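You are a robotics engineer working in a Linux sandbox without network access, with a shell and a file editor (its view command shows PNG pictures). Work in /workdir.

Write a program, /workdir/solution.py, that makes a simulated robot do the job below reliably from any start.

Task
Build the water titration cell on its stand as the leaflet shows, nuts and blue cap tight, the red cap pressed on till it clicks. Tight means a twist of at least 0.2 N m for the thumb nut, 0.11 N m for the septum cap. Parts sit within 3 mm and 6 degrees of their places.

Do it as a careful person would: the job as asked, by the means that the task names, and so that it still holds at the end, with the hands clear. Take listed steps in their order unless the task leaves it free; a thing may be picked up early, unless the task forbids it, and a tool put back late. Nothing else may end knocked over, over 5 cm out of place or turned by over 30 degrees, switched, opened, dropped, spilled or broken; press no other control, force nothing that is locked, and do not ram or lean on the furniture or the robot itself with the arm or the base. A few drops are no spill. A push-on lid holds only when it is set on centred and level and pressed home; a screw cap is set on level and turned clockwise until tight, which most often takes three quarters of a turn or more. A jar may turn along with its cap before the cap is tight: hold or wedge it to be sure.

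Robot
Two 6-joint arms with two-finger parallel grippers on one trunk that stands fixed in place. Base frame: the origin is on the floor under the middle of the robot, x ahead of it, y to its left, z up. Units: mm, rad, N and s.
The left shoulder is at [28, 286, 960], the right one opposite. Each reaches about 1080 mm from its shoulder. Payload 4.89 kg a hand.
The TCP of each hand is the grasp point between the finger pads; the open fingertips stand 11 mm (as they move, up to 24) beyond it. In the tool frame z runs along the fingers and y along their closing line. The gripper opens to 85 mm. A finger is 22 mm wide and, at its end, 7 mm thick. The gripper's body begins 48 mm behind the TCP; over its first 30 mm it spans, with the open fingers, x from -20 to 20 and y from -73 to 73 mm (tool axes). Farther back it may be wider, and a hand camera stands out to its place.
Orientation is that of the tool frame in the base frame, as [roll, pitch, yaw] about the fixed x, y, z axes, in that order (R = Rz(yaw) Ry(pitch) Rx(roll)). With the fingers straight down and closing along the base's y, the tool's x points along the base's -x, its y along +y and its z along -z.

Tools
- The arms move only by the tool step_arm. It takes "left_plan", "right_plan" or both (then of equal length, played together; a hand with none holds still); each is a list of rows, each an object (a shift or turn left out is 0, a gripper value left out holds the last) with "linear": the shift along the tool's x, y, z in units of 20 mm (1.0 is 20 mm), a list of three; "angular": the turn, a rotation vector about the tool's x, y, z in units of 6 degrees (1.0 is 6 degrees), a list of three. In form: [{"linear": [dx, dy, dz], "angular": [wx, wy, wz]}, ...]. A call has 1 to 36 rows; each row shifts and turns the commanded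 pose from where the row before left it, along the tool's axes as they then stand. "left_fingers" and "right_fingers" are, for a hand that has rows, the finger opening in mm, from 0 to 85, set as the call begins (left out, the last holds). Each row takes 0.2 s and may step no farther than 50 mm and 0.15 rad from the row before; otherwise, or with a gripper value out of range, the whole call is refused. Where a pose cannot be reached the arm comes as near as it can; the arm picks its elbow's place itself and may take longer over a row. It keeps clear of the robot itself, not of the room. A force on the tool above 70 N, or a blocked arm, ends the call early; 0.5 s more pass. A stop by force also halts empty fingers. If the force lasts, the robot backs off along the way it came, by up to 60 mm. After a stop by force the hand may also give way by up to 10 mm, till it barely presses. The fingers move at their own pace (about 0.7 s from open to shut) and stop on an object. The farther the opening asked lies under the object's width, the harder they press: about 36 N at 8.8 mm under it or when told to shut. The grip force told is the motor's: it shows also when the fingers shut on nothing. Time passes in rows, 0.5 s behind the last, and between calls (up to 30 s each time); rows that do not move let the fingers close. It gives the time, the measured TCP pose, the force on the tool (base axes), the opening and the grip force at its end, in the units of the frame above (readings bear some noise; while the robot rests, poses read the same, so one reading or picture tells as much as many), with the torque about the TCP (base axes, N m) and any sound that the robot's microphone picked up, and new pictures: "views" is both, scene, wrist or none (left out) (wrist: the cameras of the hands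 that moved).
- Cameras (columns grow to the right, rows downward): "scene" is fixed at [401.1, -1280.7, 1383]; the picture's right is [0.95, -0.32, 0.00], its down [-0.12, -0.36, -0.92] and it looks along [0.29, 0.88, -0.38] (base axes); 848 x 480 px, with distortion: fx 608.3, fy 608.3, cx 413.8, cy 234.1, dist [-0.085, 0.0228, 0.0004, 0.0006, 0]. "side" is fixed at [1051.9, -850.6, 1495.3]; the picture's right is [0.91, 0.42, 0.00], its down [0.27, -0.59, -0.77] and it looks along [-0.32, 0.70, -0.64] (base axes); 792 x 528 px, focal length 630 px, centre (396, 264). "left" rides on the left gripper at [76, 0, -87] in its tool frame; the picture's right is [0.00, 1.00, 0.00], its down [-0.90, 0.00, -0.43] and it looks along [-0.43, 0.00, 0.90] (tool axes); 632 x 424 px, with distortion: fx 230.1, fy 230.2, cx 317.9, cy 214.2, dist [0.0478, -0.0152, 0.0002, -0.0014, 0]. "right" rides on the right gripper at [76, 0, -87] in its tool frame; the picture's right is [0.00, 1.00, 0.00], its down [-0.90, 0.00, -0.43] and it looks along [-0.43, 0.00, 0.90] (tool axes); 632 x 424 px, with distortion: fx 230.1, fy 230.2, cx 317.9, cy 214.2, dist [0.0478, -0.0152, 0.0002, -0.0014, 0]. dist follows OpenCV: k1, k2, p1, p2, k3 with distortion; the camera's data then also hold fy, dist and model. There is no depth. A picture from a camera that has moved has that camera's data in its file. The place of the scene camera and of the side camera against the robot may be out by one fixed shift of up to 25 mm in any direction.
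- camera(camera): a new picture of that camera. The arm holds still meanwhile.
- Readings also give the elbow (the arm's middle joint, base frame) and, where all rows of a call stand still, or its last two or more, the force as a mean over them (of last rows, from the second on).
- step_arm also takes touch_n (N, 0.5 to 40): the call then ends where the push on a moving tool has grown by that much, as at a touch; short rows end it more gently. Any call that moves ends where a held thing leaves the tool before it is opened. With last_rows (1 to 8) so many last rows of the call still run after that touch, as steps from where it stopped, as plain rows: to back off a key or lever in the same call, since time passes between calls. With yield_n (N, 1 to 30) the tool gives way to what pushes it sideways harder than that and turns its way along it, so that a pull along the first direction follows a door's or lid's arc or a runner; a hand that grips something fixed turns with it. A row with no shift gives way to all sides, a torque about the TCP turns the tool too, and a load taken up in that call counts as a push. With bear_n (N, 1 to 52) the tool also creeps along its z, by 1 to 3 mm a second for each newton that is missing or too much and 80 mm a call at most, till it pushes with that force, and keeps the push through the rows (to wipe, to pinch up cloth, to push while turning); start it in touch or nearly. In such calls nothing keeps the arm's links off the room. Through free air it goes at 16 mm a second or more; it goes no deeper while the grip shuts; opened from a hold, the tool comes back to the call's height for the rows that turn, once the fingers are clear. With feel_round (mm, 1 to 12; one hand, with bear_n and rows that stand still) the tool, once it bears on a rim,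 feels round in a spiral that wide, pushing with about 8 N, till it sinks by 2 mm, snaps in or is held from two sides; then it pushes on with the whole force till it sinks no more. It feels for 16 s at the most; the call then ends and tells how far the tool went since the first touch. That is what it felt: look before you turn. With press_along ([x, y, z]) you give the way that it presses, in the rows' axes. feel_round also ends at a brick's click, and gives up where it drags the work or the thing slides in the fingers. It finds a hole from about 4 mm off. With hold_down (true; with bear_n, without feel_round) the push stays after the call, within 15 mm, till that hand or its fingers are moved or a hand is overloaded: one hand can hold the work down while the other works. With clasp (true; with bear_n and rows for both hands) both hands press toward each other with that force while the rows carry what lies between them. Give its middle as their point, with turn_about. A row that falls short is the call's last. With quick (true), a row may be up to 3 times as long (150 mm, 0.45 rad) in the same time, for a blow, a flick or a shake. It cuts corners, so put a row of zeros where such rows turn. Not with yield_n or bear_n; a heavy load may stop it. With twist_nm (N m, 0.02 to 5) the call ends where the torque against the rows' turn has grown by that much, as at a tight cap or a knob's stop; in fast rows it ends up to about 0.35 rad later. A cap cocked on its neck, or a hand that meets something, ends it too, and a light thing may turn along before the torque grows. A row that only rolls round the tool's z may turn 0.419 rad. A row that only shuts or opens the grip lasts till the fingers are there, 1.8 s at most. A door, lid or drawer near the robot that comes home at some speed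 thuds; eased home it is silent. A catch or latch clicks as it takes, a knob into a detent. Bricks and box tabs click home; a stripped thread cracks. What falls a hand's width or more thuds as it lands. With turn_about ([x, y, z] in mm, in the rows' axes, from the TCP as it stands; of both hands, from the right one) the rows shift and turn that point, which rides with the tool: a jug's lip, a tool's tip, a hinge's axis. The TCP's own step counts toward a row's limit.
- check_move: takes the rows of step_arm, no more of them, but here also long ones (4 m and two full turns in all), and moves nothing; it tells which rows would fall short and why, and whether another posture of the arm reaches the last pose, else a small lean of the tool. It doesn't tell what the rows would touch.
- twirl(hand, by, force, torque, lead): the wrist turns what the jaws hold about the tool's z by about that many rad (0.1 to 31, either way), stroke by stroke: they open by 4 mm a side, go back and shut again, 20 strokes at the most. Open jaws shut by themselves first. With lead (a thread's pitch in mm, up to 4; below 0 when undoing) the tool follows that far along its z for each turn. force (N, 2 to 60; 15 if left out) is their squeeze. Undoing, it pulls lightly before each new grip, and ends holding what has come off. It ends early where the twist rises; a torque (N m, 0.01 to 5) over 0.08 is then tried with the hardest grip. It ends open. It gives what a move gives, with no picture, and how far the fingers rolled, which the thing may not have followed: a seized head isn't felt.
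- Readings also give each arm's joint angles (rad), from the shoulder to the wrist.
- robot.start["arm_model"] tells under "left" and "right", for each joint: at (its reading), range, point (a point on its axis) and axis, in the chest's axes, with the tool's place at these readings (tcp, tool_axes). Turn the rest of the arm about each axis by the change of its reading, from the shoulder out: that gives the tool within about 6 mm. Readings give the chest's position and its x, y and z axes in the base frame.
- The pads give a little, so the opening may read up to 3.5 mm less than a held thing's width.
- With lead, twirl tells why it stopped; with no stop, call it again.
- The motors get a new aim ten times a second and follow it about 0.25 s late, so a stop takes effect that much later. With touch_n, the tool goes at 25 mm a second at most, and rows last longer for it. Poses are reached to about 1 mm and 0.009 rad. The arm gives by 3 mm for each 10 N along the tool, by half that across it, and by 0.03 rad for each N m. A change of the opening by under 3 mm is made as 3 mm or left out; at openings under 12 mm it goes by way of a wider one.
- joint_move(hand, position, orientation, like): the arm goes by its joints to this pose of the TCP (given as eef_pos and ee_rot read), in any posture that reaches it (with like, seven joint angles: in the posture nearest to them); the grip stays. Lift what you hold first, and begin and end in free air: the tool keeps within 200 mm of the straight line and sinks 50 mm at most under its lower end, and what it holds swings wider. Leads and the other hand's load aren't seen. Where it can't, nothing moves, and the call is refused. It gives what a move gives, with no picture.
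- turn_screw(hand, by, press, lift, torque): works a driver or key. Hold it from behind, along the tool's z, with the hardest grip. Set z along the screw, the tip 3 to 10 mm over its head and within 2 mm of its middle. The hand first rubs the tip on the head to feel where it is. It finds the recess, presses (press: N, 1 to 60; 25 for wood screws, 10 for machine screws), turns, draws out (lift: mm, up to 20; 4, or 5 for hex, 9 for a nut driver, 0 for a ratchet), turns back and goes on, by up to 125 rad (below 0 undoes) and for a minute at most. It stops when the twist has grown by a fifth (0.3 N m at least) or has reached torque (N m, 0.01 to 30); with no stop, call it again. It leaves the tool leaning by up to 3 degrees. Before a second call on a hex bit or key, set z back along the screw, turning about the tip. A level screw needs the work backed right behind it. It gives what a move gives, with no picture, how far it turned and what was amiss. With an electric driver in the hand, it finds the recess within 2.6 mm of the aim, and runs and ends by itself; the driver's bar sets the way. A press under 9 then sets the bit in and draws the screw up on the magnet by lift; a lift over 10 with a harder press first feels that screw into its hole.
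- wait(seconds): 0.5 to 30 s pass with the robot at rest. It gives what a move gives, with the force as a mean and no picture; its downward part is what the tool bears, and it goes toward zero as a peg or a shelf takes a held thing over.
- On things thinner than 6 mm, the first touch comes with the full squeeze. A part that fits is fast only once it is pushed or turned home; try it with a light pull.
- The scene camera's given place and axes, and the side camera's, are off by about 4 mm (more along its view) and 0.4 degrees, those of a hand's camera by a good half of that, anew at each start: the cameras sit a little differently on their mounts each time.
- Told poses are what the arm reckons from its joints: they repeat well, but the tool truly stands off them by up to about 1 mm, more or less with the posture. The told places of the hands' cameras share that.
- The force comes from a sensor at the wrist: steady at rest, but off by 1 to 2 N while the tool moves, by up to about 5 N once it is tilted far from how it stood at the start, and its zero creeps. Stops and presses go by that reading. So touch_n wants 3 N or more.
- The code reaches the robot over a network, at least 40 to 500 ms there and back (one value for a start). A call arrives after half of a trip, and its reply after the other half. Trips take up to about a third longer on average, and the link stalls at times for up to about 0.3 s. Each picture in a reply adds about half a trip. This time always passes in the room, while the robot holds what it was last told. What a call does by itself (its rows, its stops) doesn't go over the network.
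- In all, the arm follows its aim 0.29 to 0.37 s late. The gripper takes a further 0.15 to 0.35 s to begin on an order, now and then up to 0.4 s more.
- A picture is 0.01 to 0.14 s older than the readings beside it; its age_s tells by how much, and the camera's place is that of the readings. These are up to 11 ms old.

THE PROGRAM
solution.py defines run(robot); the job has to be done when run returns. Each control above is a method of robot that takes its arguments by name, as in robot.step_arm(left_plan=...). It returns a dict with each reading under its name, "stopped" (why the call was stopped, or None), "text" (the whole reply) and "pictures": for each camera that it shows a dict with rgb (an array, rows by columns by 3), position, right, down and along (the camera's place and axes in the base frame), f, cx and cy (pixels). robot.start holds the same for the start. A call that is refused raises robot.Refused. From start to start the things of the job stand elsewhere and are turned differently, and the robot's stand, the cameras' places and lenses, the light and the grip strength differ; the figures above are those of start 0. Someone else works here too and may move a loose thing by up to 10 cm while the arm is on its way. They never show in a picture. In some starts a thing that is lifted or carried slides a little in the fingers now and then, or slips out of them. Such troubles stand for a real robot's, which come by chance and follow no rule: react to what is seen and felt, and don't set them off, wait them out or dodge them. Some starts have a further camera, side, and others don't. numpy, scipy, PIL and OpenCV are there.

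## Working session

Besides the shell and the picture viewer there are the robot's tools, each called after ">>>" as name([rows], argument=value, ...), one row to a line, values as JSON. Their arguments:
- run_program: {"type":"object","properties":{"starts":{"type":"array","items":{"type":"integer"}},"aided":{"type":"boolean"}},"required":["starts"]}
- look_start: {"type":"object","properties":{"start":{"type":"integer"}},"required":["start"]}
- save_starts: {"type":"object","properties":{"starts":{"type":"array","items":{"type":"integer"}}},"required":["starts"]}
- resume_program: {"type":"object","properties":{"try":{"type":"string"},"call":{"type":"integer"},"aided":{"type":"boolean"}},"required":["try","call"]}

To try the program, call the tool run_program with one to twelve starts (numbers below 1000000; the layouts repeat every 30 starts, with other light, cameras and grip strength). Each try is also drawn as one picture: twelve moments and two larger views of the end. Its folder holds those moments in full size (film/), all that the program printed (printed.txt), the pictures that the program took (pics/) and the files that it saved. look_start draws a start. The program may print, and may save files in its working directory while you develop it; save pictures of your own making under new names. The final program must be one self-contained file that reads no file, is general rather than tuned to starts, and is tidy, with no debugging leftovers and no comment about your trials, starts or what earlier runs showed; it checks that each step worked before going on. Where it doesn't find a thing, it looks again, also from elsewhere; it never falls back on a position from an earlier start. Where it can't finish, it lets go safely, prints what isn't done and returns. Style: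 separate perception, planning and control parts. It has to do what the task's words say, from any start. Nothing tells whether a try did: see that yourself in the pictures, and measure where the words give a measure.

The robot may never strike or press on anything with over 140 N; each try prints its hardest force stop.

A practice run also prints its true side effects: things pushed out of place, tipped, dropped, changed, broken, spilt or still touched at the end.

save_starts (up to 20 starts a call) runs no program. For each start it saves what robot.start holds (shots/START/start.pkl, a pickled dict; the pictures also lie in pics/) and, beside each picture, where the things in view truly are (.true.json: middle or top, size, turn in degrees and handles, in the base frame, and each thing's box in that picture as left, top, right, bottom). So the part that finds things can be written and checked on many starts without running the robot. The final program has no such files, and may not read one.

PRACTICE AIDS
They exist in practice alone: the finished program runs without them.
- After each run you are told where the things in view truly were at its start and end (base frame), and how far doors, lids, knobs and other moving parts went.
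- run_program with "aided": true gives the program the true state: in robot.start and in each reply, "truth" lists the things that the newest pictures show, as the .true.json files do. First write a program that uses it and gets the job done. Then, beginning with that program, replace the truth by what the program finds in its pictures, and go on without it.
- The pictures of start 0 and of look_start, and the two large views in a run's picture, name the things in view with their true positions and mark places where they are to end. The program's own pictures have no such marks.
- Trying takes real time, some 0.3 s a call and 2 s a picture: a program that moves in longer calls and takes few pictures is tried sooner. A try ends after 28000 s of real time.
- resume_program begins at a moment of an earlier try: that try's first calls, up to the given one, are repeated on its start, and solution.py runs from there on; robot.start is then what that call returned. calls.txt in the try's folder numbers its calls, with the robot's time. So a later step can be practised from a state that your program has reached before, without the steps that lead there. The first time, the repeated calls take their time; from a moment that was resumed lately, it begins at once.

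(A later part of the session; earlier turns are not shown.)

```bash
cd /workdir/w; cat src/40_arm.py src/50_job.py
```

```text
# ======================================================================================================
# Control
# ======================================================================================================

class Trouble(Exception):
    """A step did not go as planned."""


class Arm:
    """One arm with its gripper and camera. `aim` follows the pose that the robot was last told."""

    GIVE = np.array([0.2, 0.2, 0.35])  # mm per N along the tool's axes

    def __init__(self, robot, hand):
        self.robot, self.hand = robot, hand
        self.camera, self.pads = Camera(), None
        self.take(robot.start)
        self.aim = self.pose
        self.from_camera = inverse(camera_pose(robot.start['pictures'][hand])) @ self.pose
        self.clicked = False

    def take(self, reply):
        self.reply = reply
        self.pose = pose(reply[self.hand + '_eef_pos'],
                         Rotation.from_euler('xyz', reply[self.hand + '_ee_rot']).as_matrix())
        self.opening = reply[self.hand + '_grip_width']
        self.force = np.array(reply.get(self.hand + '_mean force', reply[self.hand + '_wrist_force']), float)
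        self.torque = np.array(reply[self.hand + '_torque'], float)

    def play(self, poses, still=0, fingers=None, **options):
        """Runs through the poses, one row each if they are close enough; returns why it was stopped, or None."""
        poses = [T for A, B in zip([self.aim] + poses, poses) for T in between(A, B, 48, 0.145)]
        poses += [poses[-1] if poses else self.aim] * still
        if fingers is not None:
            options[self.hand + '_fingers'] = float(np.clip(fingers, 0, 85))
        for first in range(0, len(poses), 36):
            part = poses[first:first + 36]
            steps = [untwist(inverse(A) @ B) for A, B in zip([self.aim] + part, part)]
            rows = [{'linear': (s[:3] / 20).tolist(), 'angular': (s[3:] / (6 * DEG)).tolist()} for s in steps]
            try:
                self.take(self.robot.step_arm(**{self.hand + '_plan': rows}, **options))
            except self.robot.Refused as refusal:
                raise Trouble(f'a move was refused: {refusal}') from refusal
            self.clicked |= bool(re.search('heard:.*(click|snap)', self.reply['text']))
            self.aim = part[-1]
            trace(self, options)
            if self.reply['stopped']:
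                self.aim = self.pose
                return self.reply['stopped']
        return None

    def line(self, goal, step, **options):
        return self.play(between(self.aim, goal, step, 0.13), **options)

    def follow(self, poses, **options):
        """A move through free air. If the arm falls a little short, it is sent on to the last pose."""
        goal = poses[-1]
        for _ in range(3):
            stopped = self.play(poses, still=2, **options)
            short = np.linalg.norm(self.pose[:3, 3] - goal[:3, 3])
            self.aim = self.pose
            if stopped or short > 40:
                raise Trouble(f'the {self.hand} arm did not get through: {stopped or "it fell short"}')
            if short < 3:
                return
            poses = between(self.aim, goal, 5, 0.05)

    def rise(self, by):
        """Straight up, as far as the arm reaches."""
        self.follow([within_reach(self.hand, T) for T in between(self.aim, shifted(self.aim, UP * by), 12, 1)])

    def settle(self, goal, within=0.5):
        """A short, careful move through free air, corrected till the measured pose is the goal."""
        for _ in range(2):
            off = untwist(inverse(self.pose) @ goal)
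            if np.linalg.norm(off[:3]) < within and np.linalg.norm(off[3:]) < 0.007:
                return
            if self.line(self.aim @ inverse(self.pose) @ goal, 5, still=1, touch_n=6):
                raise Trouble(f'the {self.hand} hand met something')
        if np.linalg.norm(self.pose[:3, 3] - goal[:3, 3]) > 3:
            self.aim = self.pose
            raise Trouble(f'the {self.hand} arm does not reach')

    def lower(self, height, step=5.0, touch=4):
        """Straight down to this height of the TCP. Returns whether a touch stopped it: twice, to rule out noise."""
        for _ in range(5):
            before = self.pose[2, 3]
            if not self.line(shifted(self.aim, UP * (height - before)), step, touch_n=touch):
                return False
            if before - self.pose[2, 3] < 1.5:
                break
            step = 1.5 if self.pose[2, 3] - height < 20 else step
        return True

    def give(self, force):
        """How far the arm gives under a force."""
        axes = self.pose[:3, :3]
        return axes @ (self.GIVE * (force @ axes))

    def torque_about(self, point):
        """The torque on the tool about the upright through a point."""
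        return self.torque[2] + np.cross(self.pose[:3, 3] - point, self.force)[2] / 1000

    def wring(self, poses, axis, twist):
        """Shuts the jaws and steps through a turn till it takes this twist, stays near it or pushes the hand aside."""
        slack, zero, last = self.torque_about(axis), self.force, 0
        self.jaws(0)
        for T in poses:
            self.play([T], still=1)
            torque = self.torque_about(axis) - slack
            if torque > twist or min(torque, last) > 0.8 * twist or np.linalg.norm((self.force - zero)[:2]) > 14:
                return
            last = torque

    def feel_round(self, width, force):
        """Feels for a hole under the held part, and pushes the part in."""
        self.play([], still=2, feel_round=width, bear_n=force, press_along=(-UP @ self.aim[:3, :3]).tolist())
        self.aim = self.pose

    def push(self, force, zero, floor):
        """From a touch, pushes straight down with this force, but no deeper than the height `floor`."""
        for _ in range(8):
            missing = UP * force - (self.force - zero)
            if missing[2] < 0.1 * force or self.pose[2, 3] < floor:
                break
            missing *= min(1, 25 / missing[2])
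            if self.line(shifted(self.aim, -self.give(missing)), 1.5, still=3):
                break

    def ease(self, zero):
        """Takes the load off the hand without moving it."""
        self.line(shifted(self.aim, self.give(self.force - zero)), 3)

    def jaws(self, opening):
        self.play([], still=4, fingers=opening)
        if opening and self.opening < opening - 2:
            self.play([], still=5)

    def look(self):
        picture = self.robot.camera(camera=self.hand)['pictures'][self.hand]
        self.pose = camera_pose(picture) @ self.from_camera
        view = HandView(picture, self.camera, self.pose, self.opening)
        if self.pads is None:
            self.pads = calibrate_by_pads(view)
            view = HandView(picture, self.camera, self.pose, self.opening)
        keep(self, picture)
        return view


# ======================================================================================================
# The job
# ======================================================================================================

# Where the camera is held to look over the bench: x and y in the stand's frame, and its turn in degrees.
SURVEY = [(-400, -170, 0), (-370, 10, 25), (-150, 0, -25), (-140, -180, 0),
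          (110, -180, 0), (120, 0, 25), (340, 10, -25), (360, -170, 0)]
SECOND_SURVEY = [(460, -90, 30), (420, 60, 0), (240, -100, -20), (230, 40, 10), (0, -160, 30),
                 (-240, 40, -10), (-260, -100, 20), (-440, 60, 0), (-470, -90, -30)]
TRIES = 6


class Bench:
    """The two arms at the bench: moving about and looking. One arm works while the other rests."""

    def __init__(self, robot):
        self.robot = robot
        self.arms = {hand: Arm(robot, hand) for hand in HANDS}
        self.scene = Scene()
        self.busy = None  # the hand that works

    def room(self, arm, *but):
        return Room(self.scene.clouds(*but) + [resting_cloud(other_hand(arm.hand))])

    def travel(self, arm, goal, opening=None, part=None):
        """Goes over everything to the goal, with a part in the hand or else with the jaws set to `opening`."""
        load = apply(inverse(arm.pose), part.cloud) if part else None
        trip = self.room(arm, part), arm.hand, arm.aim, goal, max(round(arm.opening), opening or 0), load
        way = part and low_route(*trip)
        if part and not way: log('   no low route')  # dev
        way = way or route(*trip)
        if way is None:
            raise Trouble(f'the {arm.hand} arm has no way to get there')
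        arm.follow(way, fingers=opening)

    def withdraw(self):
        """Brings the working arm to rest."""
        arm = self.arms[self.busy]
        if np.linalg.norm(untwist(inverse(arm.pose) @ resting(arm.hand))[:3]) > 20:
            self.travel(arm, resting(arm.hand))

    def use(self, hand):
        if self.busy != hand:
            self.busy = other_hand(hand)
            self.withdraw()
            self.busy = hand
        return self.arms[hand]

    def look_from(self, eye, yaw):
        """A picture from about this place, or from higher up if there is no room, by the hand that suits best."""
        axes = leaning(heading(self.scene.stand.pose) + np.pi / 2 + yaw, 0)
        wanted = pose(eye - axes @ CAMERA[:3, 3], axes)
        goals = {hand: within_reach(hand, wanted) for hand in HANDS}
        hand = min(HANDS, key=lambda hand: apart(goals[hand], wanted) + 0.1 * np.linalg.norm(eye - shoulder(hand))
                   + 1e4 * (joints(hand, goals[hand]) is None))
        arm = self.use(hand)
        room, goal = self.room(arm), goals[hand]
        while room.gap(hand, goal, 85) < 15 and goal[2, 3] < BENCH + 330:
            goal = within_reach(hand, shifted(goal, UP * 15))
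        self.travel(arm, goal, 85)
        return arm.look()

    def look_over(self, spots, height):
        return [self.look_from(apply(self.scene.stand.pose, (x, y, height)), yaw * DEG) for x, y, yaw in spots]

    def find_stand(self):
        """Looks from high above wherever the fixed cameras suggest the stand, and then all along the bench."""
        scene = self.scene
        fixed = [View(picture, Camera()) for name, picture in self.robot.start['pictures'].items() if name not in HANDS]
        area = pose((720, -150, BENCH)), (-430, -750), (430, 750)
        suggested = [found for view in fixed for found in search('stand', [view], area)]
        suggested = [T for _, T in sorted(suggested, key=lambda found: -found[0])]
        for T in suggested + [pose((760, y, BENCH), rot_z(-np.pi / 2)) for y in (0, -280, 280, -560)]:
            scene.stand.pose = T
            view = self.look_from(apply(T, (0, -130, 400)), 0)
            if scene.locate(scene.stand, [view], around(T[:3, 3], 200)):
                return
        raise Trouble('the stand cannot be found')

    def survey(self):
        scene = self.scene
        self.find_stand()
        scene.leaflet.pose = scene.stand.pose @ pose((0, 220, 0), rot_x(64 * DEG))
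        views = self.look_over(SURVEY, 305)
        scene.leaflet.pose = None
        scene.locate(scene.stand, views, around(scene.stand.pose[:3, 3], 90))
        scene.leaflet.pose = find_leaflet(views, scene.stand.pose)
        for thing in (scene.holder, *scene.parts):
            scene.locate(thing, views)
        if any(thing.pose is None for thing in (scene.holder, *scene.parts)):
            views += self.look_over(SECOND_SURVEY, 320)
            for thing in (scene.holder, *scene.parts):
                thing.sure = thing.sure or scene.locate(thing, views)
        self.calibrate(views)

    def look_closely(self, point):
        """Pictures of a point from three sides, from as low as the things round it allow."""
        ahead = heading(self.scene.stand.pose) + np.pi / 2
        return [self.look_from(point + rot_z(ahead + yaw) @ (25, 0, 0) + UP * 175, yaw) for yaw in (-0.9, 0, 0.9)]

    def find(self, part):
        """Looks for a part round where it last was, then all over the bench, then from other places.

        Whatever may be the part is examined from close by.
        """
        scene, last, views = self.scene, part.pose, []
        part.pose, examined = None, []
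        rounds = [(SURVEY, 320, None), (SECOND_SURVEY, 320, None)]
        if last is not None:
            x, y, _ = apply(inverse(scene.stand.pose), apply(last, part.shape.middle))
            spots = [(x + dx, min(y, 30) + dy, yaw) for dx, dy, yaw in ((60, -60, 20), (0, 30, 0), (-60, -60, -20))]
            rounds.insert(0, (spots, 300, around(last[:3, 3], 200)))
        for spots, height, area in rounds:
            views += self.look_over(spots, height)
            scene.review(views)
            enough = len(examined) + 3
            for match, T in scene.candidates(part, views, area, True):
                point = apply(T, part.shape.middle)
                if match < 0.25 or len(examined) == enough:
                    break
                if all(np.linalg.norm(point - other) > 20 for _, _, other in examined):
                    views += self.look_closely(point) if part.shape.small else []
                    found = scene.candidates(part, views, around(point, 30 + part.shape.extent), True)
                    examined.append((*(found[0] if found else (0, T)), point))
                    if examined[-1][0] > 0.47:
                        return scene.note(part, examined[-1][1])
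        match, T, _ = max(examined, key=lambda item: item[0], default=(0, None, None))
        if match < 0.3:
            raise Trouble(f'the {part.kind} cannot be found')
        return scene.note(part, T)

    def calibrate(self, views):
        """Corrects the hand cameras by how the things and the finger pads appear from different places."""
        things = self.scene.things(self.scene.leaflet)
        for arm in [arm for arm in self.arms.values() if arm.pads] * 2:
            items = [(thing.shape, thing.pose, nearest_views(views, thing.middle, 4), resting_doubt(thing))
                     for thing in things]
            poses = fit(items + [arm.pads], (2, 1.5), self.scene.others(), arm.camera)
            for thing, T in zip(things, poses):
                thing.pose = T
```

```bash
cd /workdir/w; cat src/55_build.py
```

```text
class Handler(Bench):
    """Picks parts up and sets them down."""

    def hand_costs(self):
        return {hand: 0.7 * (hand != self.busy) for hand in HANDS}

    def inspect(self, arm, part, expected):
        """Checks from close by that a part is where it was thought to be, and notes just where."""
        view, others = arm.look(), self.scene.others(part)
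        seen, otherwise = find_closely(part, expected, view, others)
        log('   seen', part.kind, (seen[:3, 3] - expected[:3, 3]) @ arm.pose[:3, :3], round(likeness(part.shape, seen, [view], others), 2))
        moved = np.linalg.norm(apply(seen, part.shape.middle) - apply(expected, part.shape.middle))
        part.sure = likeness(part.shape, seen, [view], others) > 0.27 and (otherwise or moved < 5)
        if not part.sure:
            raise Trouble(f'the {part.kind} is not where it was')
        if otherwise:
            part.pose = seen
            raise Trouble(f'the {part.kind} is turned another way than it seemed')
        part.pose = min(spins(part.kind, seen), key=lambda T: angle_between(T[:3, 1], seen[:3, 1]))

    def grip(self, part, transfer):
        """Looks at a part from just above, comes down on it and shuts the jaws. Returns the arm."""
        arm, grasp = self.use(transfer.hand), transfer.source @ transfer.hold
        rise = max(45, part.cloud[:, 2].max() - BENCH + 22 - lowest(grasp, transfer.opening))
        self.travel(arm, within_reach(arm.hand, shifted(grasp, UP * rise)), transfer.opening)
        self.inspect(arm, part, transfer.source)
        grasp, part.sure = part.pose @ transfer.hold, False
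        arm.settle(shifted(grasp, UP * (arm.pose[2, 3] - grasp[2, 3])), 0.8)
        if arm.lower(grasp[2, 3] + 4):
            raise Trouble(f'the fingers met something above the {part.kind}')
        arm.settle(shifted(grasp, UP * 4), 0.8)
        to_bench = lowest(grasp, transfer.width) < 3 and is_lying(part.pose) and part.shape.radius < 8
        if arm.lower(grasp[2, 3] - 6 * to_bench, 1.5, 3):
            if arm.pose[2, 3] > grasp[2, 3] + 2.5:
                raise Trouble(f'the fingers met something beside the {part.kind}')
            arm.line(shifted(arm.aim, UP * 0.6), 1)
        arm.jaws(0)
        part.in_hand, part.taken = inverse(arm.pose) @ part.pose, transfer._replace(source=part.pose)
        part.in_hand[1, 3] = inverse(transfer.hold)[1, 3]
        self.check_grip(arm, part)
        return arm

    def pick(self, part, transfer):
        rise = 45 if self.scene.supports(part) else 15
        arm = self.grip(part, transfer)
        arm.rise(rise)
        self.check_grip(arm, part)
        return arm

    @staticmethod
    def holds(arm, part):
        return abs(arm.opening - part.taken.width) < 3.5

    def check_grip(self, arm, part):
        part.pose = arm.pose @ part.in_hand
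        if not self.holds(arm, part):
            raise Trouble(f'the {part.kind} is not in the jaws')

    @staticmethod
    def let_go(arm, part, rise=45):
        opening = part.taken.width + 6
        part.pose, part.in_hand, part.taken, part.perched = arm.pose @ part.in_hand, None, None, False
        arm.jaws(opening)
        arm.rise(rise)

    def set_down(self, arm, part, target, rise=25):
        goal = target @ inverse(part.in_hand)
        self.travel(arm, shifted(goal, UP * rise), part=part)
        self.check_grip(arm, part)
        arm.lower(goal[2, 3] - LAYING_AIR - 6, 2.5, 3)
        self.let_go(arm, part)
        part.pose, part.sure = target, not is_lying(target)

    def drag(self, part, hand, start, way):
        """Drags or rolls a part aside under the shut fingertips."""
        arm = self.use(hand)
        self.travel(arm, within_reach(hand, shifted(start, UP * 45)), 40)
        self.inspect(arm, part, part.pose)
        arm.jaws(0)
        arm.settle(shifted(start, UP * 8), 0.8)
        zero, part.sure = arm.force, False
        arm.lower(start[2, 3] - 3, 1.5, 3)
        arm.push(3, zero, start[2, 3] - 3)
        arm.line(shifted(arm.aim, way), 3)
        arm.rise(45)

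    def stage(self, part, step):
        """Moves a part so that it comes nearer to being held as its step needs. Returns whether there was a way."""
        transfer = plan_staging(self.scene, part, step, self.hand_costs())
        if transfer:
            log('STAGE', part.kind, transfer.hand, round(transfer.cost, 1), transfer.target[:3, 3], transfer.source[2, 2].round(1), transfer.target[2, 2].round(1), [round(angle_between(-(T @ transfer.hold)[:3, 2], UP) / DEG) for T in transfer[3:5]], transfer.width)
            self.set_down(self.pick(part, transfer), part, transfer.target)
            return True
        dragging = plan_dragging(self.scene, part)
        if dragging:
            log('STAGE drag', part.kind, dragging[0], dragging[2])
            self.drag(part, *dragging)
        return bool(dragging)

    def put_back(self):
        """Puts back what the working hand still holds, and lifts the hand clear."""
        arm = self.arms[self.busy]
        arm.play([], still=4)
        for part in [part for part in self.scene.parts if part.taken]:
            if self.holds(arm, part):
                part.pose = arm.pose @ part.in_hand
                self.set_down(arm, part, part.taken.source, 45)
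                return
            part.pose = shifted(part.taken.source, (arm.pose - part.taken.source)[:3, 3] * (0.8, 0.8, 0))
            part.in_hand, part.taken, part.sure = None, None, False
        arm.jaws(arm.opening + 4)
        arm.rise(45)

    def persist(self, action, *arguments):
        """Does something, and begins it anew after each trouble."""
        for left in range(TRIES, -1, -1):
            try:
                return action(*arguments)
            except Trouble as trouble:
                log('TROUBLE', trouble)
                self.clear_hand()
                if not left:
                    raise
                print(f'Trying again, as {trouble}.')

    def clear_hand(self):
        """Empties and lifts the working hand. A part that cannot be put back is lowered onto whatever is under it."""
        try:
            self.put_back()
        except Trouble:
            log('TROUBLE in recovering')
            arm = self.arms[self.busy]
            for part in [part for part in self.scene.parts if part.taken]:
                if self.holds(arm, part):
                    arm.lower(BENCH)
                self.let_go(arm, part)
                part.sure = False


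class Builder(Handler):
    """Fits the parts one by one."""

    def prepare(self, step):
        """Moves a step's part early if the growing cell would be in the way of taking it."""
        later = self.scene.before(step)
        part = self.scene.parts[later.parts.index(later.part_for(step))]
        if part.sure and gets_boxed_in(self.scene, part, step, self.hand_costs()):
            self.stage(part, step)
            if not part.sure:
                self.find(part)

    def plan(self, part, step):
        """A way to take a part to its place, after turning or moving it on the bench if need be."""
        for _ in range(4):
            if not part.sure:
                self.find(part)
            transfer = plan_fitting(self.scene, step, self.hand_costs())
            if transfer:
                log('PLAN', step.kind, transfer.hand, round(transfer.cost, 1), 'tilt', [round(angle_between(-(T @ transfer.hold)[:3, 2], UP) / DEG) for T in transfer[3:5]], 'hold', transfer.hold[:3, 3], transfer.opening)
                return transfer
            if not self.stage(part, step):
                break
        part.sure = False
        raise Trouble(f'there is no way to grip the {part.kind}')

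    def aim(self, arm, part, step):
        """Measures the held part and its place in one picture. Returns the place."""
        view = arm.look()
        self.check_grip(arm, part)
        place = find_place(self.scene, step, view)
        if part.kind in RODS:
            part.pose, place = find_tip_and_bore(part.shape, part.pose, place, step, view)
            log_truth(part.shape, part.pose, arm.pose[:3, :3] * (1, 1, -1))
        elif part.kind != 'stirrer':
            part.pose = find_in_hand(part.shape, part.pose, view)
        part.in_hand = inverse(arm.pose) @ part.pose
        return nearest_spin(part.kind, place, part.pose)

    def aim_rod(self, arm, part, step, place):
        """Holds a rod's tip in front of its bore and measures both, till the tip shows where it was expected."""
        for _ in range(5):
            arm.settle(sighting(part, step, place), 1.2)
            expected = part.in_hand
            place = self.aim(arm, part, step)
            if apart(part.pose, arm.pose @ expected) < 2.5:
                return place
        raise Trouble(f'the tip of the {part.kind} cannot be seen')

    @staticmethod
    def descend(arm, part, step, place):
        """Brings the held part over a place and lowers it till it touches. Returns the TCP's height at that place."""
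        goal = shifted(place, UP * step.drop) @ inverse(part.in_hand)
        home = goal[2, 3]
        arm.settle(shifted(goal, UP * (arm.pose[2, 3] - home)), 1.0)
        if not arm.lower(home + step.entry + 4):
            arm.settle(shifted(goal, UP * (step.entry + 4)))
            arm.lower(home - 4 * (part.kind != 'stirrer'), 2.5)
        log('   LEFT', step.kind, round(arm.pose[2, 3] - home, 1), 'of', step.entry)
        return home

    def enter(self, arm, part, step):
        """Lowers the held part into its seat, feeling round if it catches. Returns its place."""
        for width in (3, 4, 5):
            place = self.aim(arm, part, step)
            home = self.descend(arm, part, step, place)
            if arm.pose[2, 3] - home > (2.5 if step.push else step.short) and not step.drop:
                arm.feel_round(width, 14 if step.push else 8)
                log('   LEFT after feeling', round(arm.pose[2, 3] - home, 1))
            self.check_grip(arm, part)
            log('   AIM', step.kind, arm.hand, 'yaw', round(heading(arm.pose) / DEG), 'vision', (place - self.scene.place_of(step))[:2, 3], 'final', (part.pose - self.scene.place_of(step))[:2, 3])
            if arm.pose[2, 3] - home < step.short:
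                return place
            arm.rise(home + hover_height(step) - arm.pose[2, 3])
        raise Trouble(f'the {part.kind} does not go in')

    def enter_rod(self, arm, part, step):
        """Like `enter`. A rod would swing between the pads if it were pushed before it is well inside its bore."""
        place = part.taken.target
        for x, y in ((0, 0), (0, 0), (0, 1.3), (0, -1.3), (1.6, 0), (-1.6, 0)):
            place, across = self.aim_rod(arm, part, step, place), arm.pose[:3, 1]
            home = self.descend(arm, part, step, shifted(place, x * np.cross(UP, across) + y * across))
            if 2.5 < arm.pose[2, 3] - home < 25:
                arm.feel_round(3, 14)
                log('   LEFT after feeling', round(arm.pose[2, 3] - home, 1))
            self.check_grip(arm, part)
            left = arm.pose[2, 3] - home
            if left < step.short:
                return place
            if left > step.entry - 6:  # its tip stands on the rim, which tells how far it sticks out
                part.in_hand = inverse(arm.pose) @ shifted(part.pose, UP * (step.entry - left))
            arm.rise(hover_height(step) - left)
        raise Trouble(f'the {part.kind} does not go in')

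    def screw(self, arm, part, step, place):
        """Turns the held part clockwise, a quarter turn at a time, till it is tight. Ends with the jaws open.

        Once the part resists, the strokes go in small steps. Its twist is the torque that goes when the jaws open.
        """
        start, axis = arm.pose, apply(arm.pose, part.in_hand[:3, 3])
        home, gently = (place @ inverse(part.in_hand))[2, 3], False

        def way(count):
            return [turned(start, rot_z(-a), axis) for a in np.linspace(0, np.pi / 2, count)]

        for _ in range(int(4 * step.short / step.pitch) + 8):
            stopped = None
            if gently:
                arm.wring(way(31)[1:], axis, step.twist)
            else:
                rows = [shifted(T, -UP * 1.5 * (start[2, 3] > home + 2)) for T in way(12)]
                stopped = arm.play(rows[:1] * 4 + rows, fingers=0, twist_nm=0.5 * step.twist)
            held, force, twist = self.holds(arm, part), arm.force, arm.torque_about(axis)
            arm.jaws(part.taken.width + 7)
            force, twist = force - arm.force, twist - arm.torque_about(axis)
            log('  stroke', _, gently, 'left', round(arm.pose[2, 3] - home, 1), 'twist', round(twist, 2), force, bool(stopped))
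            pushed_aside = np.linalg.norm(force[:2]) > 11
            if gently and held and not pushed_aside and twist > 0.8 * step.twist:
                return
            gently = twist > 0.3 * step.twist or pushed_aside or bool(stopped)
            shift = np.r_[0.5 * arm.give(force)[:2] * (not gently), max(-step.pitch / 4, home - start[2, 3])]
            start, axis = shifted(start, shift), axis + shift
            done = (heading(start) - heading(arm.aim) + 0.5) % (2 * np.pi) - 0.5
            arm.play(way(12)[:max(1, int(done / (np.pi / 22)))][::-1], still=2)
            arm.aim = arm.pose
            if not held:
                raise Trouble(f'the {part.kind} is not in the jaws')
            if gently:
                arm.settle(start, 1.0)
        raise Trouble(f'the {part.kind} does not get tight')

    def press(self, arm, part, place, force):
        """Feels for the part's top with the fingertips, and presses on it till it is home or harder does not help."""
        opening, axes = 6 * (part.kind == 'generator'), arm.aim[:3, :3]
        goal = pose(apply(place, UP * part.shape.height) - axes @ lowest_tip(axes), axes)
        arm.jaws(opening)
        arm.settle(shifted(goal, UP * (arm.pose[2, 3] - goal[2, 3])), 1.0)
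        zero = arm.force
        arm.lower(goal[2, 3] - 5, 2.5)
        log('   TOP', part.kind, round(arm.pose[2, 3] - goal[2, 3], 1))
        if force:
            arm.push(force, zero, goal[2, 3] - 4)
            log('   TOP pressed', round(arm.pose[2, 3] - goal[2, 3], 1), arm.force - zero, arm.clicked)
            if arm.pose[2, 3] - goal[2, 3] > 1.2 or part.kind == 'red cap' and not arm.clicked:
                arm.push(HARDEST_PUSH, zero, goal[2, 3] - 4)
                log('   TOP harder', round(arm.pose[2, 3] - goal[2, 3], 1), arm.force - zero, arm.clicked)
        height = arm.pose[2, 3] - goal[2, 3]
        arm.ease(zero)
        arm.rise(30)
        part.pose = shifted(place, UP * height)
        if abs(height) > 3 or part.kind == 'red cap' and not arm.clicked:
            raise Trouble(f'the {part.kind} is not home')

    def check_by_sight(self, arm, part, place):
        """Looks at a part that was let go. The stirrer shows faintly in the glass, so it is looked for outside too."""
        arm.jaws(50)
        view = arm.look()
        part.pose, match = find_at(self.scene, part, place, view)
        off = part.middle - apply(place, part.shape.middle)
        log('   SIGHT', part.kind, off, round(match, 2), round(angle_between(part.pose[:3, 2], place[:3, 2]) / DEG))
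        if part.kind == 'stirrer':
            astray = match < 0.1 and self.scene.locate(part, [view], around(place[:3, 3], 200), 0.5)
        else:
            astray = match < 0.07 or np.linalg.norm(off) > 4.5 or off[2] > 1.5
        if astray:
            raise Trouble(f'the {part.kind} is not in its place')

    def fit(self, step):
        part = self.scene.part_for(step)
        transfer = self.plan(part, step)
        if step.twist and apart(transfer.source, transfer.target) < 3 and self.scene.supports(part):
            arm = self.grip(part, transfer)
            place = shifted(part.pose, UP * (transfer.target - part.pose)[2, 3])
        else:
            arm = self.pick(part, transfer)
            self.travel(arm, shifted(transfer.target @ inverse(part.in_hand), UP * hover_height(step)), part=part)
            self.check_grip(arm, part)
            arm.clicked = False
            place = (self.enter_rod if part.kind in RODS else self.enter)(arm, part, step)
        try:
            if step.twist:
                self.screw(arm, part, step, place)
        finally:
            self.let_go(arm, part, 70 if part.kind == 'stirrer' else 45)
            part.sure = True
        if step.push or step.twist:
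            self.press(arm, part, place, step.push)
        else:
            self.check_by_sight(arm, part, place)
        part.pose, part.fitted = nearest_spin(part.kind, self.scene.place_of(step), place), True
        checkpoint(self, f'done{sum(part.fitted for part in self.scene.parts) - 1}')

    def build(self):
        if restore(self): return resume(self)  # dev
        self.persist(self.survey)
        checkpoint(self, 'survey')
        for step in STEPS:
            with contextlib.suppress(Trouble):
                self.persist(self.prepare, step)
        for step in STEPS:
            self.persist(self.fit, step)


def run(robot):
    job = Builder(robot)
    for action in (job.build, job.withdraw):
        try:
            action()
        except Trouble as trouble:
            print(f'Stopped: {trouble}.')
    missing = [step.kind for step in STEPS[job.scene.fitted_count():]]
    print('Not done: ' + ', '.join(missing) + '.' if missing else 'The cell is built.')
```

```bash
cd /workdir/w; cat src/35_grasp.py; cat src/00_head.py src/15_things.py
```

```text
# A way to take a part from one pose to another. `hold` is the tool's pose in the part's frame, `width` the part's
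# width between the pads and `opening` that of the jaws on the way down to it.
Transfer = collections.namedtuple('Transfer', 'cost hand hold source target width opening')
SPIN_STEP = 15 * DEG
LAYING_AIR = 6  # a part that is laid down may be let go this far above the bench


def spins(kind, T):
    """The poses that put a part in the same place as T does, and whose y axis is level."""
    if not is_round(kind):
        return [T]
    if is_lying(T):
        y = unit(np.cross(UP, T[:3, 2]))
        return [pose(T[:3, 3], np.column_stack([np.cross(side * y, T[:3, 2]), side * y, T[:3, 2]])) for side in (1, -1)]
    return [T @ pose(axes=rot_z(a)) for a in np.arange(0, 2 * np.pi - 0.01, SPIN_STEP)]


def best_hold(grip, tilt, floors, seated):
    """The tool's pose on a part at this tilt from its axis, and the length of the contact.

    The fingertips stay above each floor (a normal and a level in the part's frame) and, if the part is to be
    seated, above the gripped stretch's lower end.
    """
    axes = leaning(0, tilt)
    x, z = np.meshgrid(np.arange(-grip.aside, grip.aside + 0.1, 1), np.arange(grip.low - 12, grip.high + 12, 0.5))
    tips = np.column_stack([x.ravel(), 0 * x.ravel(), z.ravel()])
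    edge = tips[:, None] + np.linspace(-11, 11, 12)[:, None] * axes[:, 0]
    allowed = np.ones(len(tips), bool)
    for normal, level in floors:
        allowed &= (edge @ normal).min(1) >= level + 1.3
    if seated:
        allowed &= ((edge[..., 2] >= grip.low) | (np.abs(edge[..., 0]) > grip.ledge + 1)).all(1)
    line = (np.outer(np.arange(grip.low + 0.25, grip.high, 0.5), UP) - tips[:, None]) @ axes
    inset = np.minimum(np.minimum(11 - np.abs(line[..., 0]), -line[..., 2]), 26 + line[..., 2])
    contact = 0.5 * ramp(inset, 0, 2.5).sum(1) * allowed
    merit = np.minimum(contact, 22) + 0.02 * np.clip(inset, 0, 8).sum(1) * allowed - 0.02 * np.abs(tips[:, 0])
    merit -= 0.01 * np.abs(tips[:, 2] - (grip.low + grip.high) / 2)
    k = merit.argmax()
    return pose(tips[k] - finger_tip(grip.width) * axes[:, 2], axes), contact[k]


def holds(kind, grip, source, target, seated):
    """The holds across a part that suit it at both ends of a transfer, each with its cost and width."""
    leans = [np.arctan2(-T[2, 0], T[2, 2]) for T in (source, target)]
    angles = leans[1] + np.radians([0, 8, -8, 15, -15, 22, -22, 30, -30, 38, -38, 45, -45, 52, -52])
    for angle, clear in itertools.product(angles, (0, 3.5) if grip.low < 4 else (0,)):
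        tilts = [abs(np.angle(np.exp(1j * (angle - lean)))) / DEG for lean in leans]
        if max(tilts) > (31 if seated and kind not in CANNOT_STAND else 56):
            continue
        floors = [(T[2, :3], (SHAPES[kind].cloud @ T[2, :3]).min() + by)
                  for T, by in ((source, clear), (target, -LAYING_AIR * (is_lying(target) and not seated)))]
        hold, contact = best_hold(grip, angle, floors, seated and kind != 'stirrer')
        eye = apply(hold, CAMERA[:3, 3])
        head_hides_tip = seated and kind in RODS and abs(eye[0]) < 0.12 * eye[2]
        if contact < 1.8 or head_hides_tip:
            continue
        cost = (tilts[0] + (3 if seated else 1) * tilts[1]) / 30 + 6 / contact + 0.1 * clear
        if kind == 'cover':
            for yaw in (45, 135, 225, 315):
                yield cost, pose((*grip.at, 0), rot_z(yaw * DEG)) @ hold, grip.width
        else:
            for side in (1, -1)[:1 + (grip.at[1] > 0)]:
                yield cost, shifted(hold, (0, side * grip.at[1], 0)), grip.width


def end_holds(kind, source):
    """The holds on the two ends of a lying part."""
    shape = SHAPES[kind]
    width = np.ptp(shape.cloud @ source[:3, :3].T @ unit(source[:3, 2] * (1, 1, 0)))
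    for tilt, aside in itertools.product((0, 15, -15, 30, -30, 45, -45), (0, 7, -7)) if width < 72 else ():
        axes = leaning(np.arctan2(source[1, 1], source[0, 1]), tilt * DEG)
        tip = apply(source, shape.middle + (0, aside, 0))
        tip[2] = BENCH + 1 + 11 * np.sin(abs(tilt) * DEG)
        x, _, z = (apply(source, shape.middle) - tip) @ axes
        if min(11 - abs(x), -z) > 1.5:
            hold = inverse(source) @ pose(tip - finger_tip(width) * axes[:, 2], axes)
            yield 2 + abs(tilt) / 15 + abs(aside) / 7, hold, width


def all_holds(kind, source, target, seated):
    """A lying part that is only moved to another spot may also be held in a spare way."""
    yield from holds(kind, GRIPS[kind], source, target, seated)
    if not seated and is_lying(source) and source[2, 0] * target[2, 0] > 0.5:
        yield from end_holds(kind, source)
        if kind in SPARE_GRIPS:
            yield from holds(kind, SPARE_GRIPS[kind], source, target, seated)


class Site:
    """One end of a transfer: the poses that the part may have there, and what is around it.

    `supports` are the things that the fingertips come close to by design; `rise` is the straight way up from there,
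    and `spare` the reach that should be left there for corrections.
    """

    def __init__(self, poses, obstacles, supports, rise, sweep=0, spare=8):
        self.poses, self.room, self.supports = poses, Room(obstacles), Room(supports)
        self.rise, self.sweep, self.spare = rise, sweep, spare

    def cost(self, hand, T, opening):
        """What it costs to have the tool at T; infinite if it cannot get there."""
        q = joints(hand, T)
        if q is None or joints(hand, shifted(T, UP * self.rise)) is None or lowest(T, opening) < 0.6:
            return np.inf
        if apply(T, hand_corners(opening)[10:])[..., 2].min() < BENCH + 8 or self.room.arm_gap(hand, T) < 12:
            return np.inf
        gap = 12.0
        for lift in (0, 12, 30, 55):
            raised = shifted(T, UP * lift)
            gap = min(gap, self.room.hand_gap(raised, opening, gap))
            if gap < 1.5 or self.supports.hand_gap(raised, opening, 2.0) < 0.3:
                return np.inf
        return 8 / gap + 0.25 * abs(q[5]) + max(0, self.spare - spare_reach(hand, shifted(T, UP * self.rise))) / 4

    def best(self, hand, hold, opening):
        """The cheapest of the part's poses for this hold. A part to be screwed needs room for a stroke."""
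        costs = np.array([self.cost(hand, T @ hold, opening) for T in self.poses])
        costs = np.max([np.roll(costs, k) for k in range(self.sweep + 1)], axis=0)
        return costs.min(), self.poses[costs.argmin()]


def plan_transfer(kind, source, target, hand_costs, seated):
    """The cheapest way to take a part from one site to the other, or None."""
    def postures_at(site):
        groups = {}
        for T in site.poses:
            groups.setdefault(round(np.arctan2(-T[2, 0], T[2, 2]) / (np.pi / 2)) % 4, []).append(T)
        for poses in groups.values():
            part = copy.copy(site)
            part.poses = poses
            yield part

    options = [(cost + hand_cost + (5 - margin) / 2, hand, hold, a, b, width, width + 2 * margin)
               for a in postures_at(source) for b in postures_at(target)
               for cost, hold, width in all_holds(kind, a.poses[0], b.poses[0], seated)
               for hand, hand_cost in hand_costs.items() for margin in (5, 2.5)]
    best = Transfer(np.inf, *[None] * 6)
    for cost, hand, hold, a, b, width, opening in sorted(options, key=lambda option: option[0]):
        if cost + 1.4 >= best.cost:
            break
        there, start = a.best(hand, hold, opening)
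        if cost + there + 0.7 < best.cost:
            here, end = b.best(hand, hold, width + 6)
            if cost + there + here < best.cost:
                best = Transfer(cost + there + here, hand, hold, start, end, width, opening)
    return best if best.hand else None


def other_hand(hand):
    return HANDS[1 - HANDS.index(hand)]


def pick_site(scene, part):
    supports = scene.supports(part)
    return Site(spins(part.kind, part.pose), scene.clouds(part, *supports), [thing.cloud for thing in supports],
                45 if supports else 12, spare=20 if part.kind in RODS else 8)


def hover_height(step):
    """How far above its place a part is held for aiming."""
    return 60 if step.kind == 'stirrer' else step.entry + (14 if step.kind in RODS else 25)


def sighting(part, step, place):
    """The tool's pose in which its camera sees a held rod's tip reach to just short of the middle of the bore."""
    radius, mouth = part.shape.pieces[0].outer, apply(place, UP * step.entry)
    rod = shifted(place, UP * hover_height(step))
    tool, tip = rod @ inverse(part.in_hand), apply(rod, UP * radius)
    sight = unit(tip - apply(tool, CAMERA[:3, 3]))
    landing = tip + sight * (mouth - tip)[2] / sight[2]
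    return shifted(tool, mouth + unit(sight * (1, 1, 0)) * (1.5 - radius / sight[2]) - landing)


def nearest_spin(kind, place, T):
    """The pose that puts a part in its place with the least turn from T."""
    if kind == 'stirrer' and place[:3, 2] @ T[:3, 2] < 0:
        place = turned(place, rot_z(np.pi), apply(place, SHAPES[kind].middle))
    if not is_round(kind):
        return place
    rest = place[:3, :3].T @ T[:3, :3]
    return place @ pose(axes=rot_z(np.arctan2(rest[1, 0] - rest[0, 1], rest[0, 0] + rest[1, 1])))


def seat_site(scene, step):
    """The site of a step's place."""
    place = shifted(scene.place_of(step), UP * step.drop)
    poses = spins(step.kind, place)
    if step.kind == 'stirrer':
        poses += spins(step.kind, turned(place, rot_z(np.pi), apply(place, SHAPES['stirrer'].middle)))
    supports = [part for part in scene.parts if part.fitted and part.kind in ('cover', step.host)]
    return Site(poses, scene.clouds(scene.part_for(step), *supports), [part.cloud for part in supports],
                hover_height(step), 6 if step.twist else 0, 28 if step.kind in RODS else 14)


def free_spots(scene, part, count=6):
    """Spots on the bench that have room around them and are easy to reach, the best first."""
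    grid = apply(scene.stand.pose, [(x, y, 0) for x in range(-480, 481, 30) for y in range(-180, 121, 30)])
    points = np.vstack([cloud[::4] for cloud in scene.clouds(part)])
    room = (cdist(grid[:, :2], points[:, :2]) - 0.5 * np.minimum(points[:, 2] - BENCH, 120)).min(1)
    reach = np.min([np.abs(np.linalg.norm((grid - shoulder(hand))[:, :2], axis=1) - 700) for hand in HANDS], 0)
    merit = np.minimum(room, 110) - 0.15 * reach - 0.07 * np.linalg.norm(grid - part.middle, axis=1)
    spots = []
    for spot in grid[np.argsort(-merit)]:
        if len(spots) < count and all(np.linalg.norm(spot - other) > 70 for other in spots):
            spots.append(spot * (1, 1, 0))
    return spots


def plan_fitting(scene, step, hand_costs):
    """A way to take a step's part straight to its place, or None."""
    return plan_transfer(step.kind, pick_site(scene, scene.part_for(step)), seat_site(scene, step), hand_costs, True)


def gets_boxed_in(scene, part, step, hand_costs):
    """Whether the growing cell will leave little or no room for taking the part of a later step."""
    later = scene.before(step)
    transfer = plan_fitting(later, step, hand_costs)
    if transfer is None:
        return True
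    grasp = transfer.hand, transfer.source @ transfer.hold, transfer.opening
    return pick_site(later, later.part_for(step)).cost(*grasp) > pick_site(scene, part).cost(*grasp) + 1.3


def plan_staging(scene, part, step, hand_costs):
    """A way to stand a step's part on a free spot or else to lay it there, so that it can be taken on; or None."""
    kind, source, clouds, spots = part.kind, pick_site(scene, part), scene.clouds(part), free_spots(scene, part)

    def site(axes, spot):
        return Site(spins(kind, shifted(on_bench(part.shape, axes), spot)), clouds, [], 30)

    def take_on(source, spot):
        if kind in CANNOT_STAND:
            return plan_transfer(kind, source, seat_site(scene, step), hand_costs, True)
        return plan_transfer(kind, source, site(np.eye(3), spot), hand_costs, False)

    for spot in spots if kind not in CANNOT_STAND else ():
        transfer = take_on(source, spot)
        if transfer:
            return transfer
    tilt = np.arccos(part.pose[2, 2]) if is_lying(part.pose) else np.pi / 2
    for yaw, spot, hand in itertools.product((180, 135, 225), spots, HANDS):
        axes = rot_z(bearing(hand, spot) + yaw * DEG) @ rot_y(tilt)
        transfer = plan_transfer(kind, source, site(axes, spot + UP * LAYING_AIR), hand_costs, False)
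        if transfer and take_on(site(axes, spot), spot):
            return transfer
    if part.pose[2, 2] < -0.7 and np.linalg.norm((spots[0] - part.middle)[:2]) > 40:
        return plan_transfer(kind, source, site(rot_x(np.pi), spots[0]), hand_costs, False)
    return None


def plan_dragging(scene, part):
    """How to drag or roll a low part away from what it lies against: the hand, the pose in which its shut fingertips
    rest on the part, and their way from there. None if there is no room for that.
    """
    room, cloud = Room(scene.clouds(part, *scene.supports(part))), part.cloud
    if np.ptp(cloud[:, 2]) > 30 or is_in_holder(part.kind, part.pose):
        return None
    top = cloud[cloud[:, 2] > cloud[:, 2].max() - 1.5].mean(0) * (1, 1, 0) + UP * cloud[:, 2].max()
    ways = sorted(circle(8) @ rot_z(np.arctan2(part.pose[1, 2], part.pose[0, 2])).T,
                  key=lambda way: -sum(np.sqrt(room.gap_of_points(cloud + by * way, 0, 60)) for by in (8, 20, 35)))
    site = Site([], scene.clouds(part), [], 30)
    leans = [(0, 0), (0, 15), (0, -15), (30, 0), (45, 0)]
    for way, (lean, tilt), ahead, yaw, hand in itertools.product(ways[:3], leans, (-4, 0, 4), (0, 180, 90, 270), HANDS):
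        axes = leaning(np.arctan2(way[1], way[0]) + yaw * DEG, lean * DEG) @ rot_x(tilt * DEG)
        T = pose(top + ahead * way - axes @ lowest_tip(axes), axes)
        if all(site.cost(hand, shifted(T, by * way), 0) < np.inf for by in (0, 18, 35)):
            return hand, T, 35 * way
    return None
"""Builds the water titration cell on its stand, in the order of the leaflet.

The file has five parts: the shapes of the things, perception, planning, control, and the job itself.
Units are mm, rad, N and s; poses are 4 x 4 matrices in the base frame unless said otherwise.
"""
import collections
import contextlib
import copy
import functools
import itertools
import re

import cv2
import numpy as np
from scipy.ndimage import maximum_filter
from scipy.spatial import ConvexHull
from scipy.spatial.distance import cdist
from scipy.spatial.transform import Rotation

HANDS = ('left', 'right')
BENCH = 740.0
UP = np.array([0.0, 0.0, 1.0])
DEG = np.pi / 180


def turn(axis, angle):
    return Rotation.from_rotvec(np.asarray(axis, float) * angle).as_matrix()


def rot_x(a):
    c, s = np.cos(a), np.sin(a)
    return np.array([[1, 0, 0], [0, c, -s], [0, s, c]])


def rot_y(a):
    c, s = np.cos(a), np.sin(a)
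    return np.array([[c, 0, s], [0, 1, 0], [-s, 0, c]])


def rot_z(a):
    c, s = np.cos(a), np.sin(a)
    return np.array([[c, -s, 0], [s, c, 0], [0, 0, 1]])


def pose(place=(0, 0, 0), axes=None):
    T = np.eye(4)
    T[:3, 3] = place
    if axes is not None:
        T[:3, :3] = axes
    return T


def inverse(T):
    return pose(-T[:3, :3].T @ T[:3, 3], T[:3, :3].T)


def apply(T, points):
    return np.asarray(points, float) @ T[:3, :3].T + T[:3, 3]


def shifted(T, by):
    return pose(T[:3, 3] + by, T[:3, :3])


def turned(T, axes, about):
    """T after the rotation `axes` about the point `about`."""
    return pose(about + axes @ (T[:3, 3] - about), axes @ T[:3, :3])


def unit(v):
    return v / np.maximum(np.linalg.norm(v, axis=-1, keepdims=True), 1e-9)


def heading(T):
    return np.arctan2(T[1, 0], T[0, 0])


def angle_between(a, b):
    return float(np.arccos(np.clip(unit(a) @ unit(b), -1, 1)))


def apart(A, B):
    """Level distance between two poses."""
    return float(np.linalg.norm(A[:2, 3] - B[:2, 3]))


def circle(n):
    a = np.arange(n) * 2 * np.pi / n
    return np.stack([np.cos(a), np.sin(a), 0 * a], 1)


def rounded_outline(*discs):
    points = np.vstack([circle(48)[:, :2] * radius + (x, y) for x, y, radius in discs])
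    return points[ConvexHull(points).vertices]


# The stand's frame has x from the left post to the right one and y to the back; the cover's is the same.
POSTS = [(-72.0, 30.0), (72.0, 30.0)]
PORTS = {'generator': (-20.5, 20.5), 'bush': (20.5, 20.5), 'septum': (-20.5, -20.5), 'stopper': (20.5, -20.5)}
COLLARS = [('generator', 15, 11), ('bush', 11.8, 8), ('septum', 9.2, 5.5), ('stopper', 10.2, 6.4)]
HOLES = [(-66, 24, 11.2), (-46, -24, 8.3), (-21, 24, 6.8), (0, -24, 6.8), (23, 24, 4.6), (46, -24, 5.6), (69, 24, 3.4)]

SHAPES = {
    'stand': Shape(Slab.box(-95, 95, -70, 70, 0, 25), Slab.box(-112.5, 112.5, -57, 57, 0, 3, edges=''),
                   *[Tube(5.5, 3, 8, at=(x, y), edges='') for x in (-104, 104) for y in (-46.5, 46.5)],
                   Tube(36, 25, 38, 30),
                   *[Tube(7, 25, 110, at=at, edges='ts') for at in POSTS],
                   *[Tube(4, 110, 134, at=at, edges='s') for at in POSTS],
                   *[Tube(3, 134, 135, at=at, edges='t') for at in POSTS], spacing=4),
    'stud': Shape(Tube(4, 0, 24, edges='s'), Tube(3, 24, 25, edges='t')),
    'leaflet': Shape(Slab.box(-210, 210, 0, 297, -2, 0), spacing=8),
    'holder': Shape(Slab.box(-92, 92, -48, 48, 0, 30),
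                    *[Tube(r, 29.9, 30, at=(x, y), edges='t', clear=True) for x, y, r in HOLES], spacing=4),
    'cell': Shape(Tube(27.5, 0, 28, 24.5, clear=True, edges='i'), Tube(24.5, 0, 4.5, clear=True, edges='t'),
                  Tube(34, 28, 33, 28, clear=True, edges=''), Tube(41, 33, 42, 34, clear=True, edges=''),
                  Tube(46.5, 42, 81, 43.5, clear=True, edges='ib'), Tube(54, 73, 77, 46.5, clear=True, edges='tj'),
                  spacing=4),
    'seal ring': Shape(Tube(55, 0, 8, 48, colour='orange')),
    'stirrer': Shape(Tube(4.5, 1.5, 23.5, colour='white', edges='s'), Tube(3, 0, 25, edges='tb')),
    'cover': Shape(Slab(rounded_outline((0, 0, 56), *[(x, y, 14.5) for x, y in POSTS]), 0, 10, colour='white'),
                   *[Tube(outer, 10, 24, bore + 0.8, at=PORTS[port], edges='t') for port, outer, bore in COLLARS],
                   *[Tube(bore, 23.1, 23.2, at=PORTS[port], edges='t', clear=True) for port, _, bore in COLLARS],
                   *[Tube(4.6, 9.9, 10, at=at, edges='t', clear=True) for at in POSTS], spacing=4),
    'nut': Shape(Tube(9, 0, 3, 4.2, edges='bjs'), Tube(12.5, 3, 15, 4.2, colour='metal', edges='tbis')),
    'septum': Shape(Tube(5, 0, 6), Tube(8.5, 6, 14, colour='pink')),
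    'blue cap': Shape(Tube(14, 0, 19.5, 9, colour='blue', edges='tbjs'), Tube(9.2, 17, 19.5, 4, edges='i')),
    'stopper': Shape(Tube(6.1, 0, 12, 3, colour='purple', edges='bjs'),
                     Tube(9.5, 12, 22, 3, colour='purple', edges='tbis')),
    'bush': Shape(Tube(7.6, 0, 14, 4.5, colour='black', edges='bjs'),
                  Tube(11, 14, 24, 4.5, colour='black', edges='tbis')),
    'drain': Shape(Tube(2.5, 0, 70), Tube(6, 70, 88, colour='yellow')),
    'indicator': Shape(Tube(4, 0, 70), Tube(7, 70, 96, colour='green'), Tube(3.5, 96, 101)),
    'generator': Shape(Tube(10.5, 0, 62, clear=True), Tube(14, 62, 86, 7.5, colour='blue')),
    'drying tube': Shape(Tube(7, 0, 16), Tube(11, 16, 62),
                         Tube(11, 22, 55.5, 10.9, colour='tan', edges='tb', clear=True), Tube(8.5, 62, 70)),
    'red cap': Shape(Tube(11.5, 0, 8, 8.7, colour='red', edges='bjs'), Tube(11.5, 8, 13, colour='red', edges='ts')),
}


# Where a part is gripped: its width there, the stretch along its axis, how far to either side of the axis
# the fingertips have to stay above that stretch once the part is in place, the gripped spot seen from above,
# and how far the middle of the fingertips may be from that spot.
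Grip = collections.namedtuple('Grip', 'width low high ledge at aside', defaults=(11, (0, 0), 16))
GRIPS = {
    'cell': Grip(11.5, 62, 81, 11, (0, 48.3)),
    'seal ring': Grip(7.5, 3, 8, 11, (0, 51.3)),
    'stirrer': Grip(9, 0, 25),
    'cover': Grip(30, 11.5, 24, 20, PORTS['generator'], 2),
    'nut': Grip(25.5, 2.5, 15, 20),
    'septum': Grip(17, 7.2, 14, 4),
    'blue cap': Grip(28, 10, 19.5, 20),
    'stopper': Grip(19, 13.3, 22, 4),
    'bush': Grip(22, 15.3, 24, 5),
    'drain': Grip(12, 72, 88, 8),
    'indicator': Grip(14, 73, 96, 8),
    'generator': Grip(28, 66, 86, 8),
    'drying tube': Grip(22, 38, 62, 0),
    'red cap': Grip(23, 2, 13, 0),
}
SPARE_GRIPS = {'drying tube': Grip(22, 16, 34), 'generator': Grip(21, 25, 48), 'indicator': Grip(8, 35, 57)}
RODS = ('drain', 'indicator')
CANNOT_STAND = ('stirrer', *RODS)
HARDEST_PUSH = 58

# The leaflet's steps: the part, what it goes on, its place in the stand's frame, how far it slides in on the way there
# and how far short of it the hand may be stopped; the push that then sends it home; the twist that makes it tight,
# with its thread's pitch; and how far above its place it has to be let go.
Step = collections.namedtuple('Step', 'kind host place entry short push twist pitch drop', defaults=(0,) * 4)
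STEPS = [
    Step('cell', 'stand', pose((0, 0, 25)), 13, 4),
    Step('seal ring', 'cell', pose((0, 0, 102)), 4, 3, drop=2),
    Step('stirrer', 'cell', pose((-12.5, 0, 34), rot_y(np.pi / 2)), 0, 8, drop=32),
    Step('cover', 'stand', pose((0, 0, 110)), 25, 3),
    *[Step('nut', 'stud', pose((*post, 120)), 15, 10.5, twist=0.33, pitch=1.25) for post in POSTS],
    Step('septum', 'cover', pose((*PORTS['septum'], 128)), 6, 3.5, push=20),
    Step('blue cap', 'septum', pose((*PORTS['septum'], 126.3)), 16, 10.5, twist=0.22, pitch=2.7),
    Step('stopper', 'cover', pose((*PORTS['stopper'], 122)), 12, 9.5, push=50),
    Step('bush', 'cover', pose((*PORTS['bush'], 120)), 14, 11.5, push=50),
    Step('drain', 'stopper', pose((*PORTS['stopper'], 74)), 70, 15, push=25),
    Step('indicator', 'bush', pose((*PORTS['bush'], 76)), 68, 15, push=25),
    Step('generator', 'cover', pose((*PORTS['generator'], 74.3)), 60, 15, push=25),
    Step('drying tube', 'generator', pose((*PORTS['generator'], 142)), 18, 14, push=25),
    Step('red cap', 'drying tube', pose((*PORTS['generator'], 204)), 8, 5.5, push=50),
]


def finger_tip(opening):
    """How far the fingertips stand beyond the TCP."""
    return float(np.interp(opening, [0, 12, 25, 40, 60, 72, 85], [24.2, 24.6, 24.0, 22.7, 19.2, 15.8, 10.9]))


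def pad_shape(opening, thickness=7.2):
    """Both finger pads, in the tool frame after a quarter turn about its x."""
    tip = finger_tip(opening)
    outline = rounded_outline((6, tip - 5, 5), (-6, tip - 5, 5), (10.5, tip - 37, 0.5), (-10.5, tip - 37, 0.5))
    return Shape(*[Slab(outline, low, low + thickness, edges='tb') for low in (opening / 2, -opening / 2 - thickness)])


def lowest_tip(axes, opening=0):
    """The point between the fingertips that touches a level face, in the tool frame."""
    lean = np.clip(-axes[2, 0], -0.9, 0.9)
    corner = np.array([6 * np.clip(lean / 0.05, -1, 1), 0, finger_tip(opening) - 5])
    return corner + 5 * np.array([lean, 0, np.sqrt(1 - lean ** 2)])


@functools.lru_cache(64)
def hand_boxes(opening):
    """The hand as boxes in the tool frame: their poses and half sizes. The two pads come first."""
    y, z = opening / 2, finger_tip(opening)
    crank = np.interp(opening, [10, 40, 85], [60, 63, 66]), np.interp(opening, [10, 40, 85], [-65, -72, -87])
    links = [((y + 3.75, z - 33.75), (y + 3.75, z - 3.75), 3.75, 11), ((y + 10.5, z - 42), (y + 10.5, z - 9.5), 3.5, 8),
             ((y + 8, z - 45), (y + 26, z - 51), 6, 13.5), ((y + 7.7, z - 44.5), (13, -78), 6.5, 20),
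             ((y + 26, z - 51), crank, 6, 13.5)]
    boxes = []
    for a, b, thick, wide in links:
        for side in (1, -1):
            a3, b3 = np.array([0, side * a[0], a[1]]), np.array([0, side * b[0], b[1]])
            along = b3 - a3
            boxes.append((pose((a3 + b3) / 2, rot_x(np.arctan2(-along[1], along[2]))),
                          (wide, thick, np.linalg.norm(along) / 2 + thick)))
    for x, z, half in ((0, -56, (20, 28, 8)), (0, -83, (20, 56, 20)), (0, -150, (38, 38, 50)),
                       (-44, -102, (12, 18, 20)), (85, -101, (18, 22, 17)), (53, -118, (17, 10, 13))):
        boxes.append((pose((x, 0, z)), half))
    return np.array([T for T, _ in boxes]), np.array([half for _, half in boxes], float)


CUBE = np.array(list(itertools.product((-1, 1), repeat=3)))


@functools.lru_cache(64)
def hand_corners(opening):
    return np.array([apply(T, CUBE * half) for T, half in zip(*hand_boxes(opening))])
```

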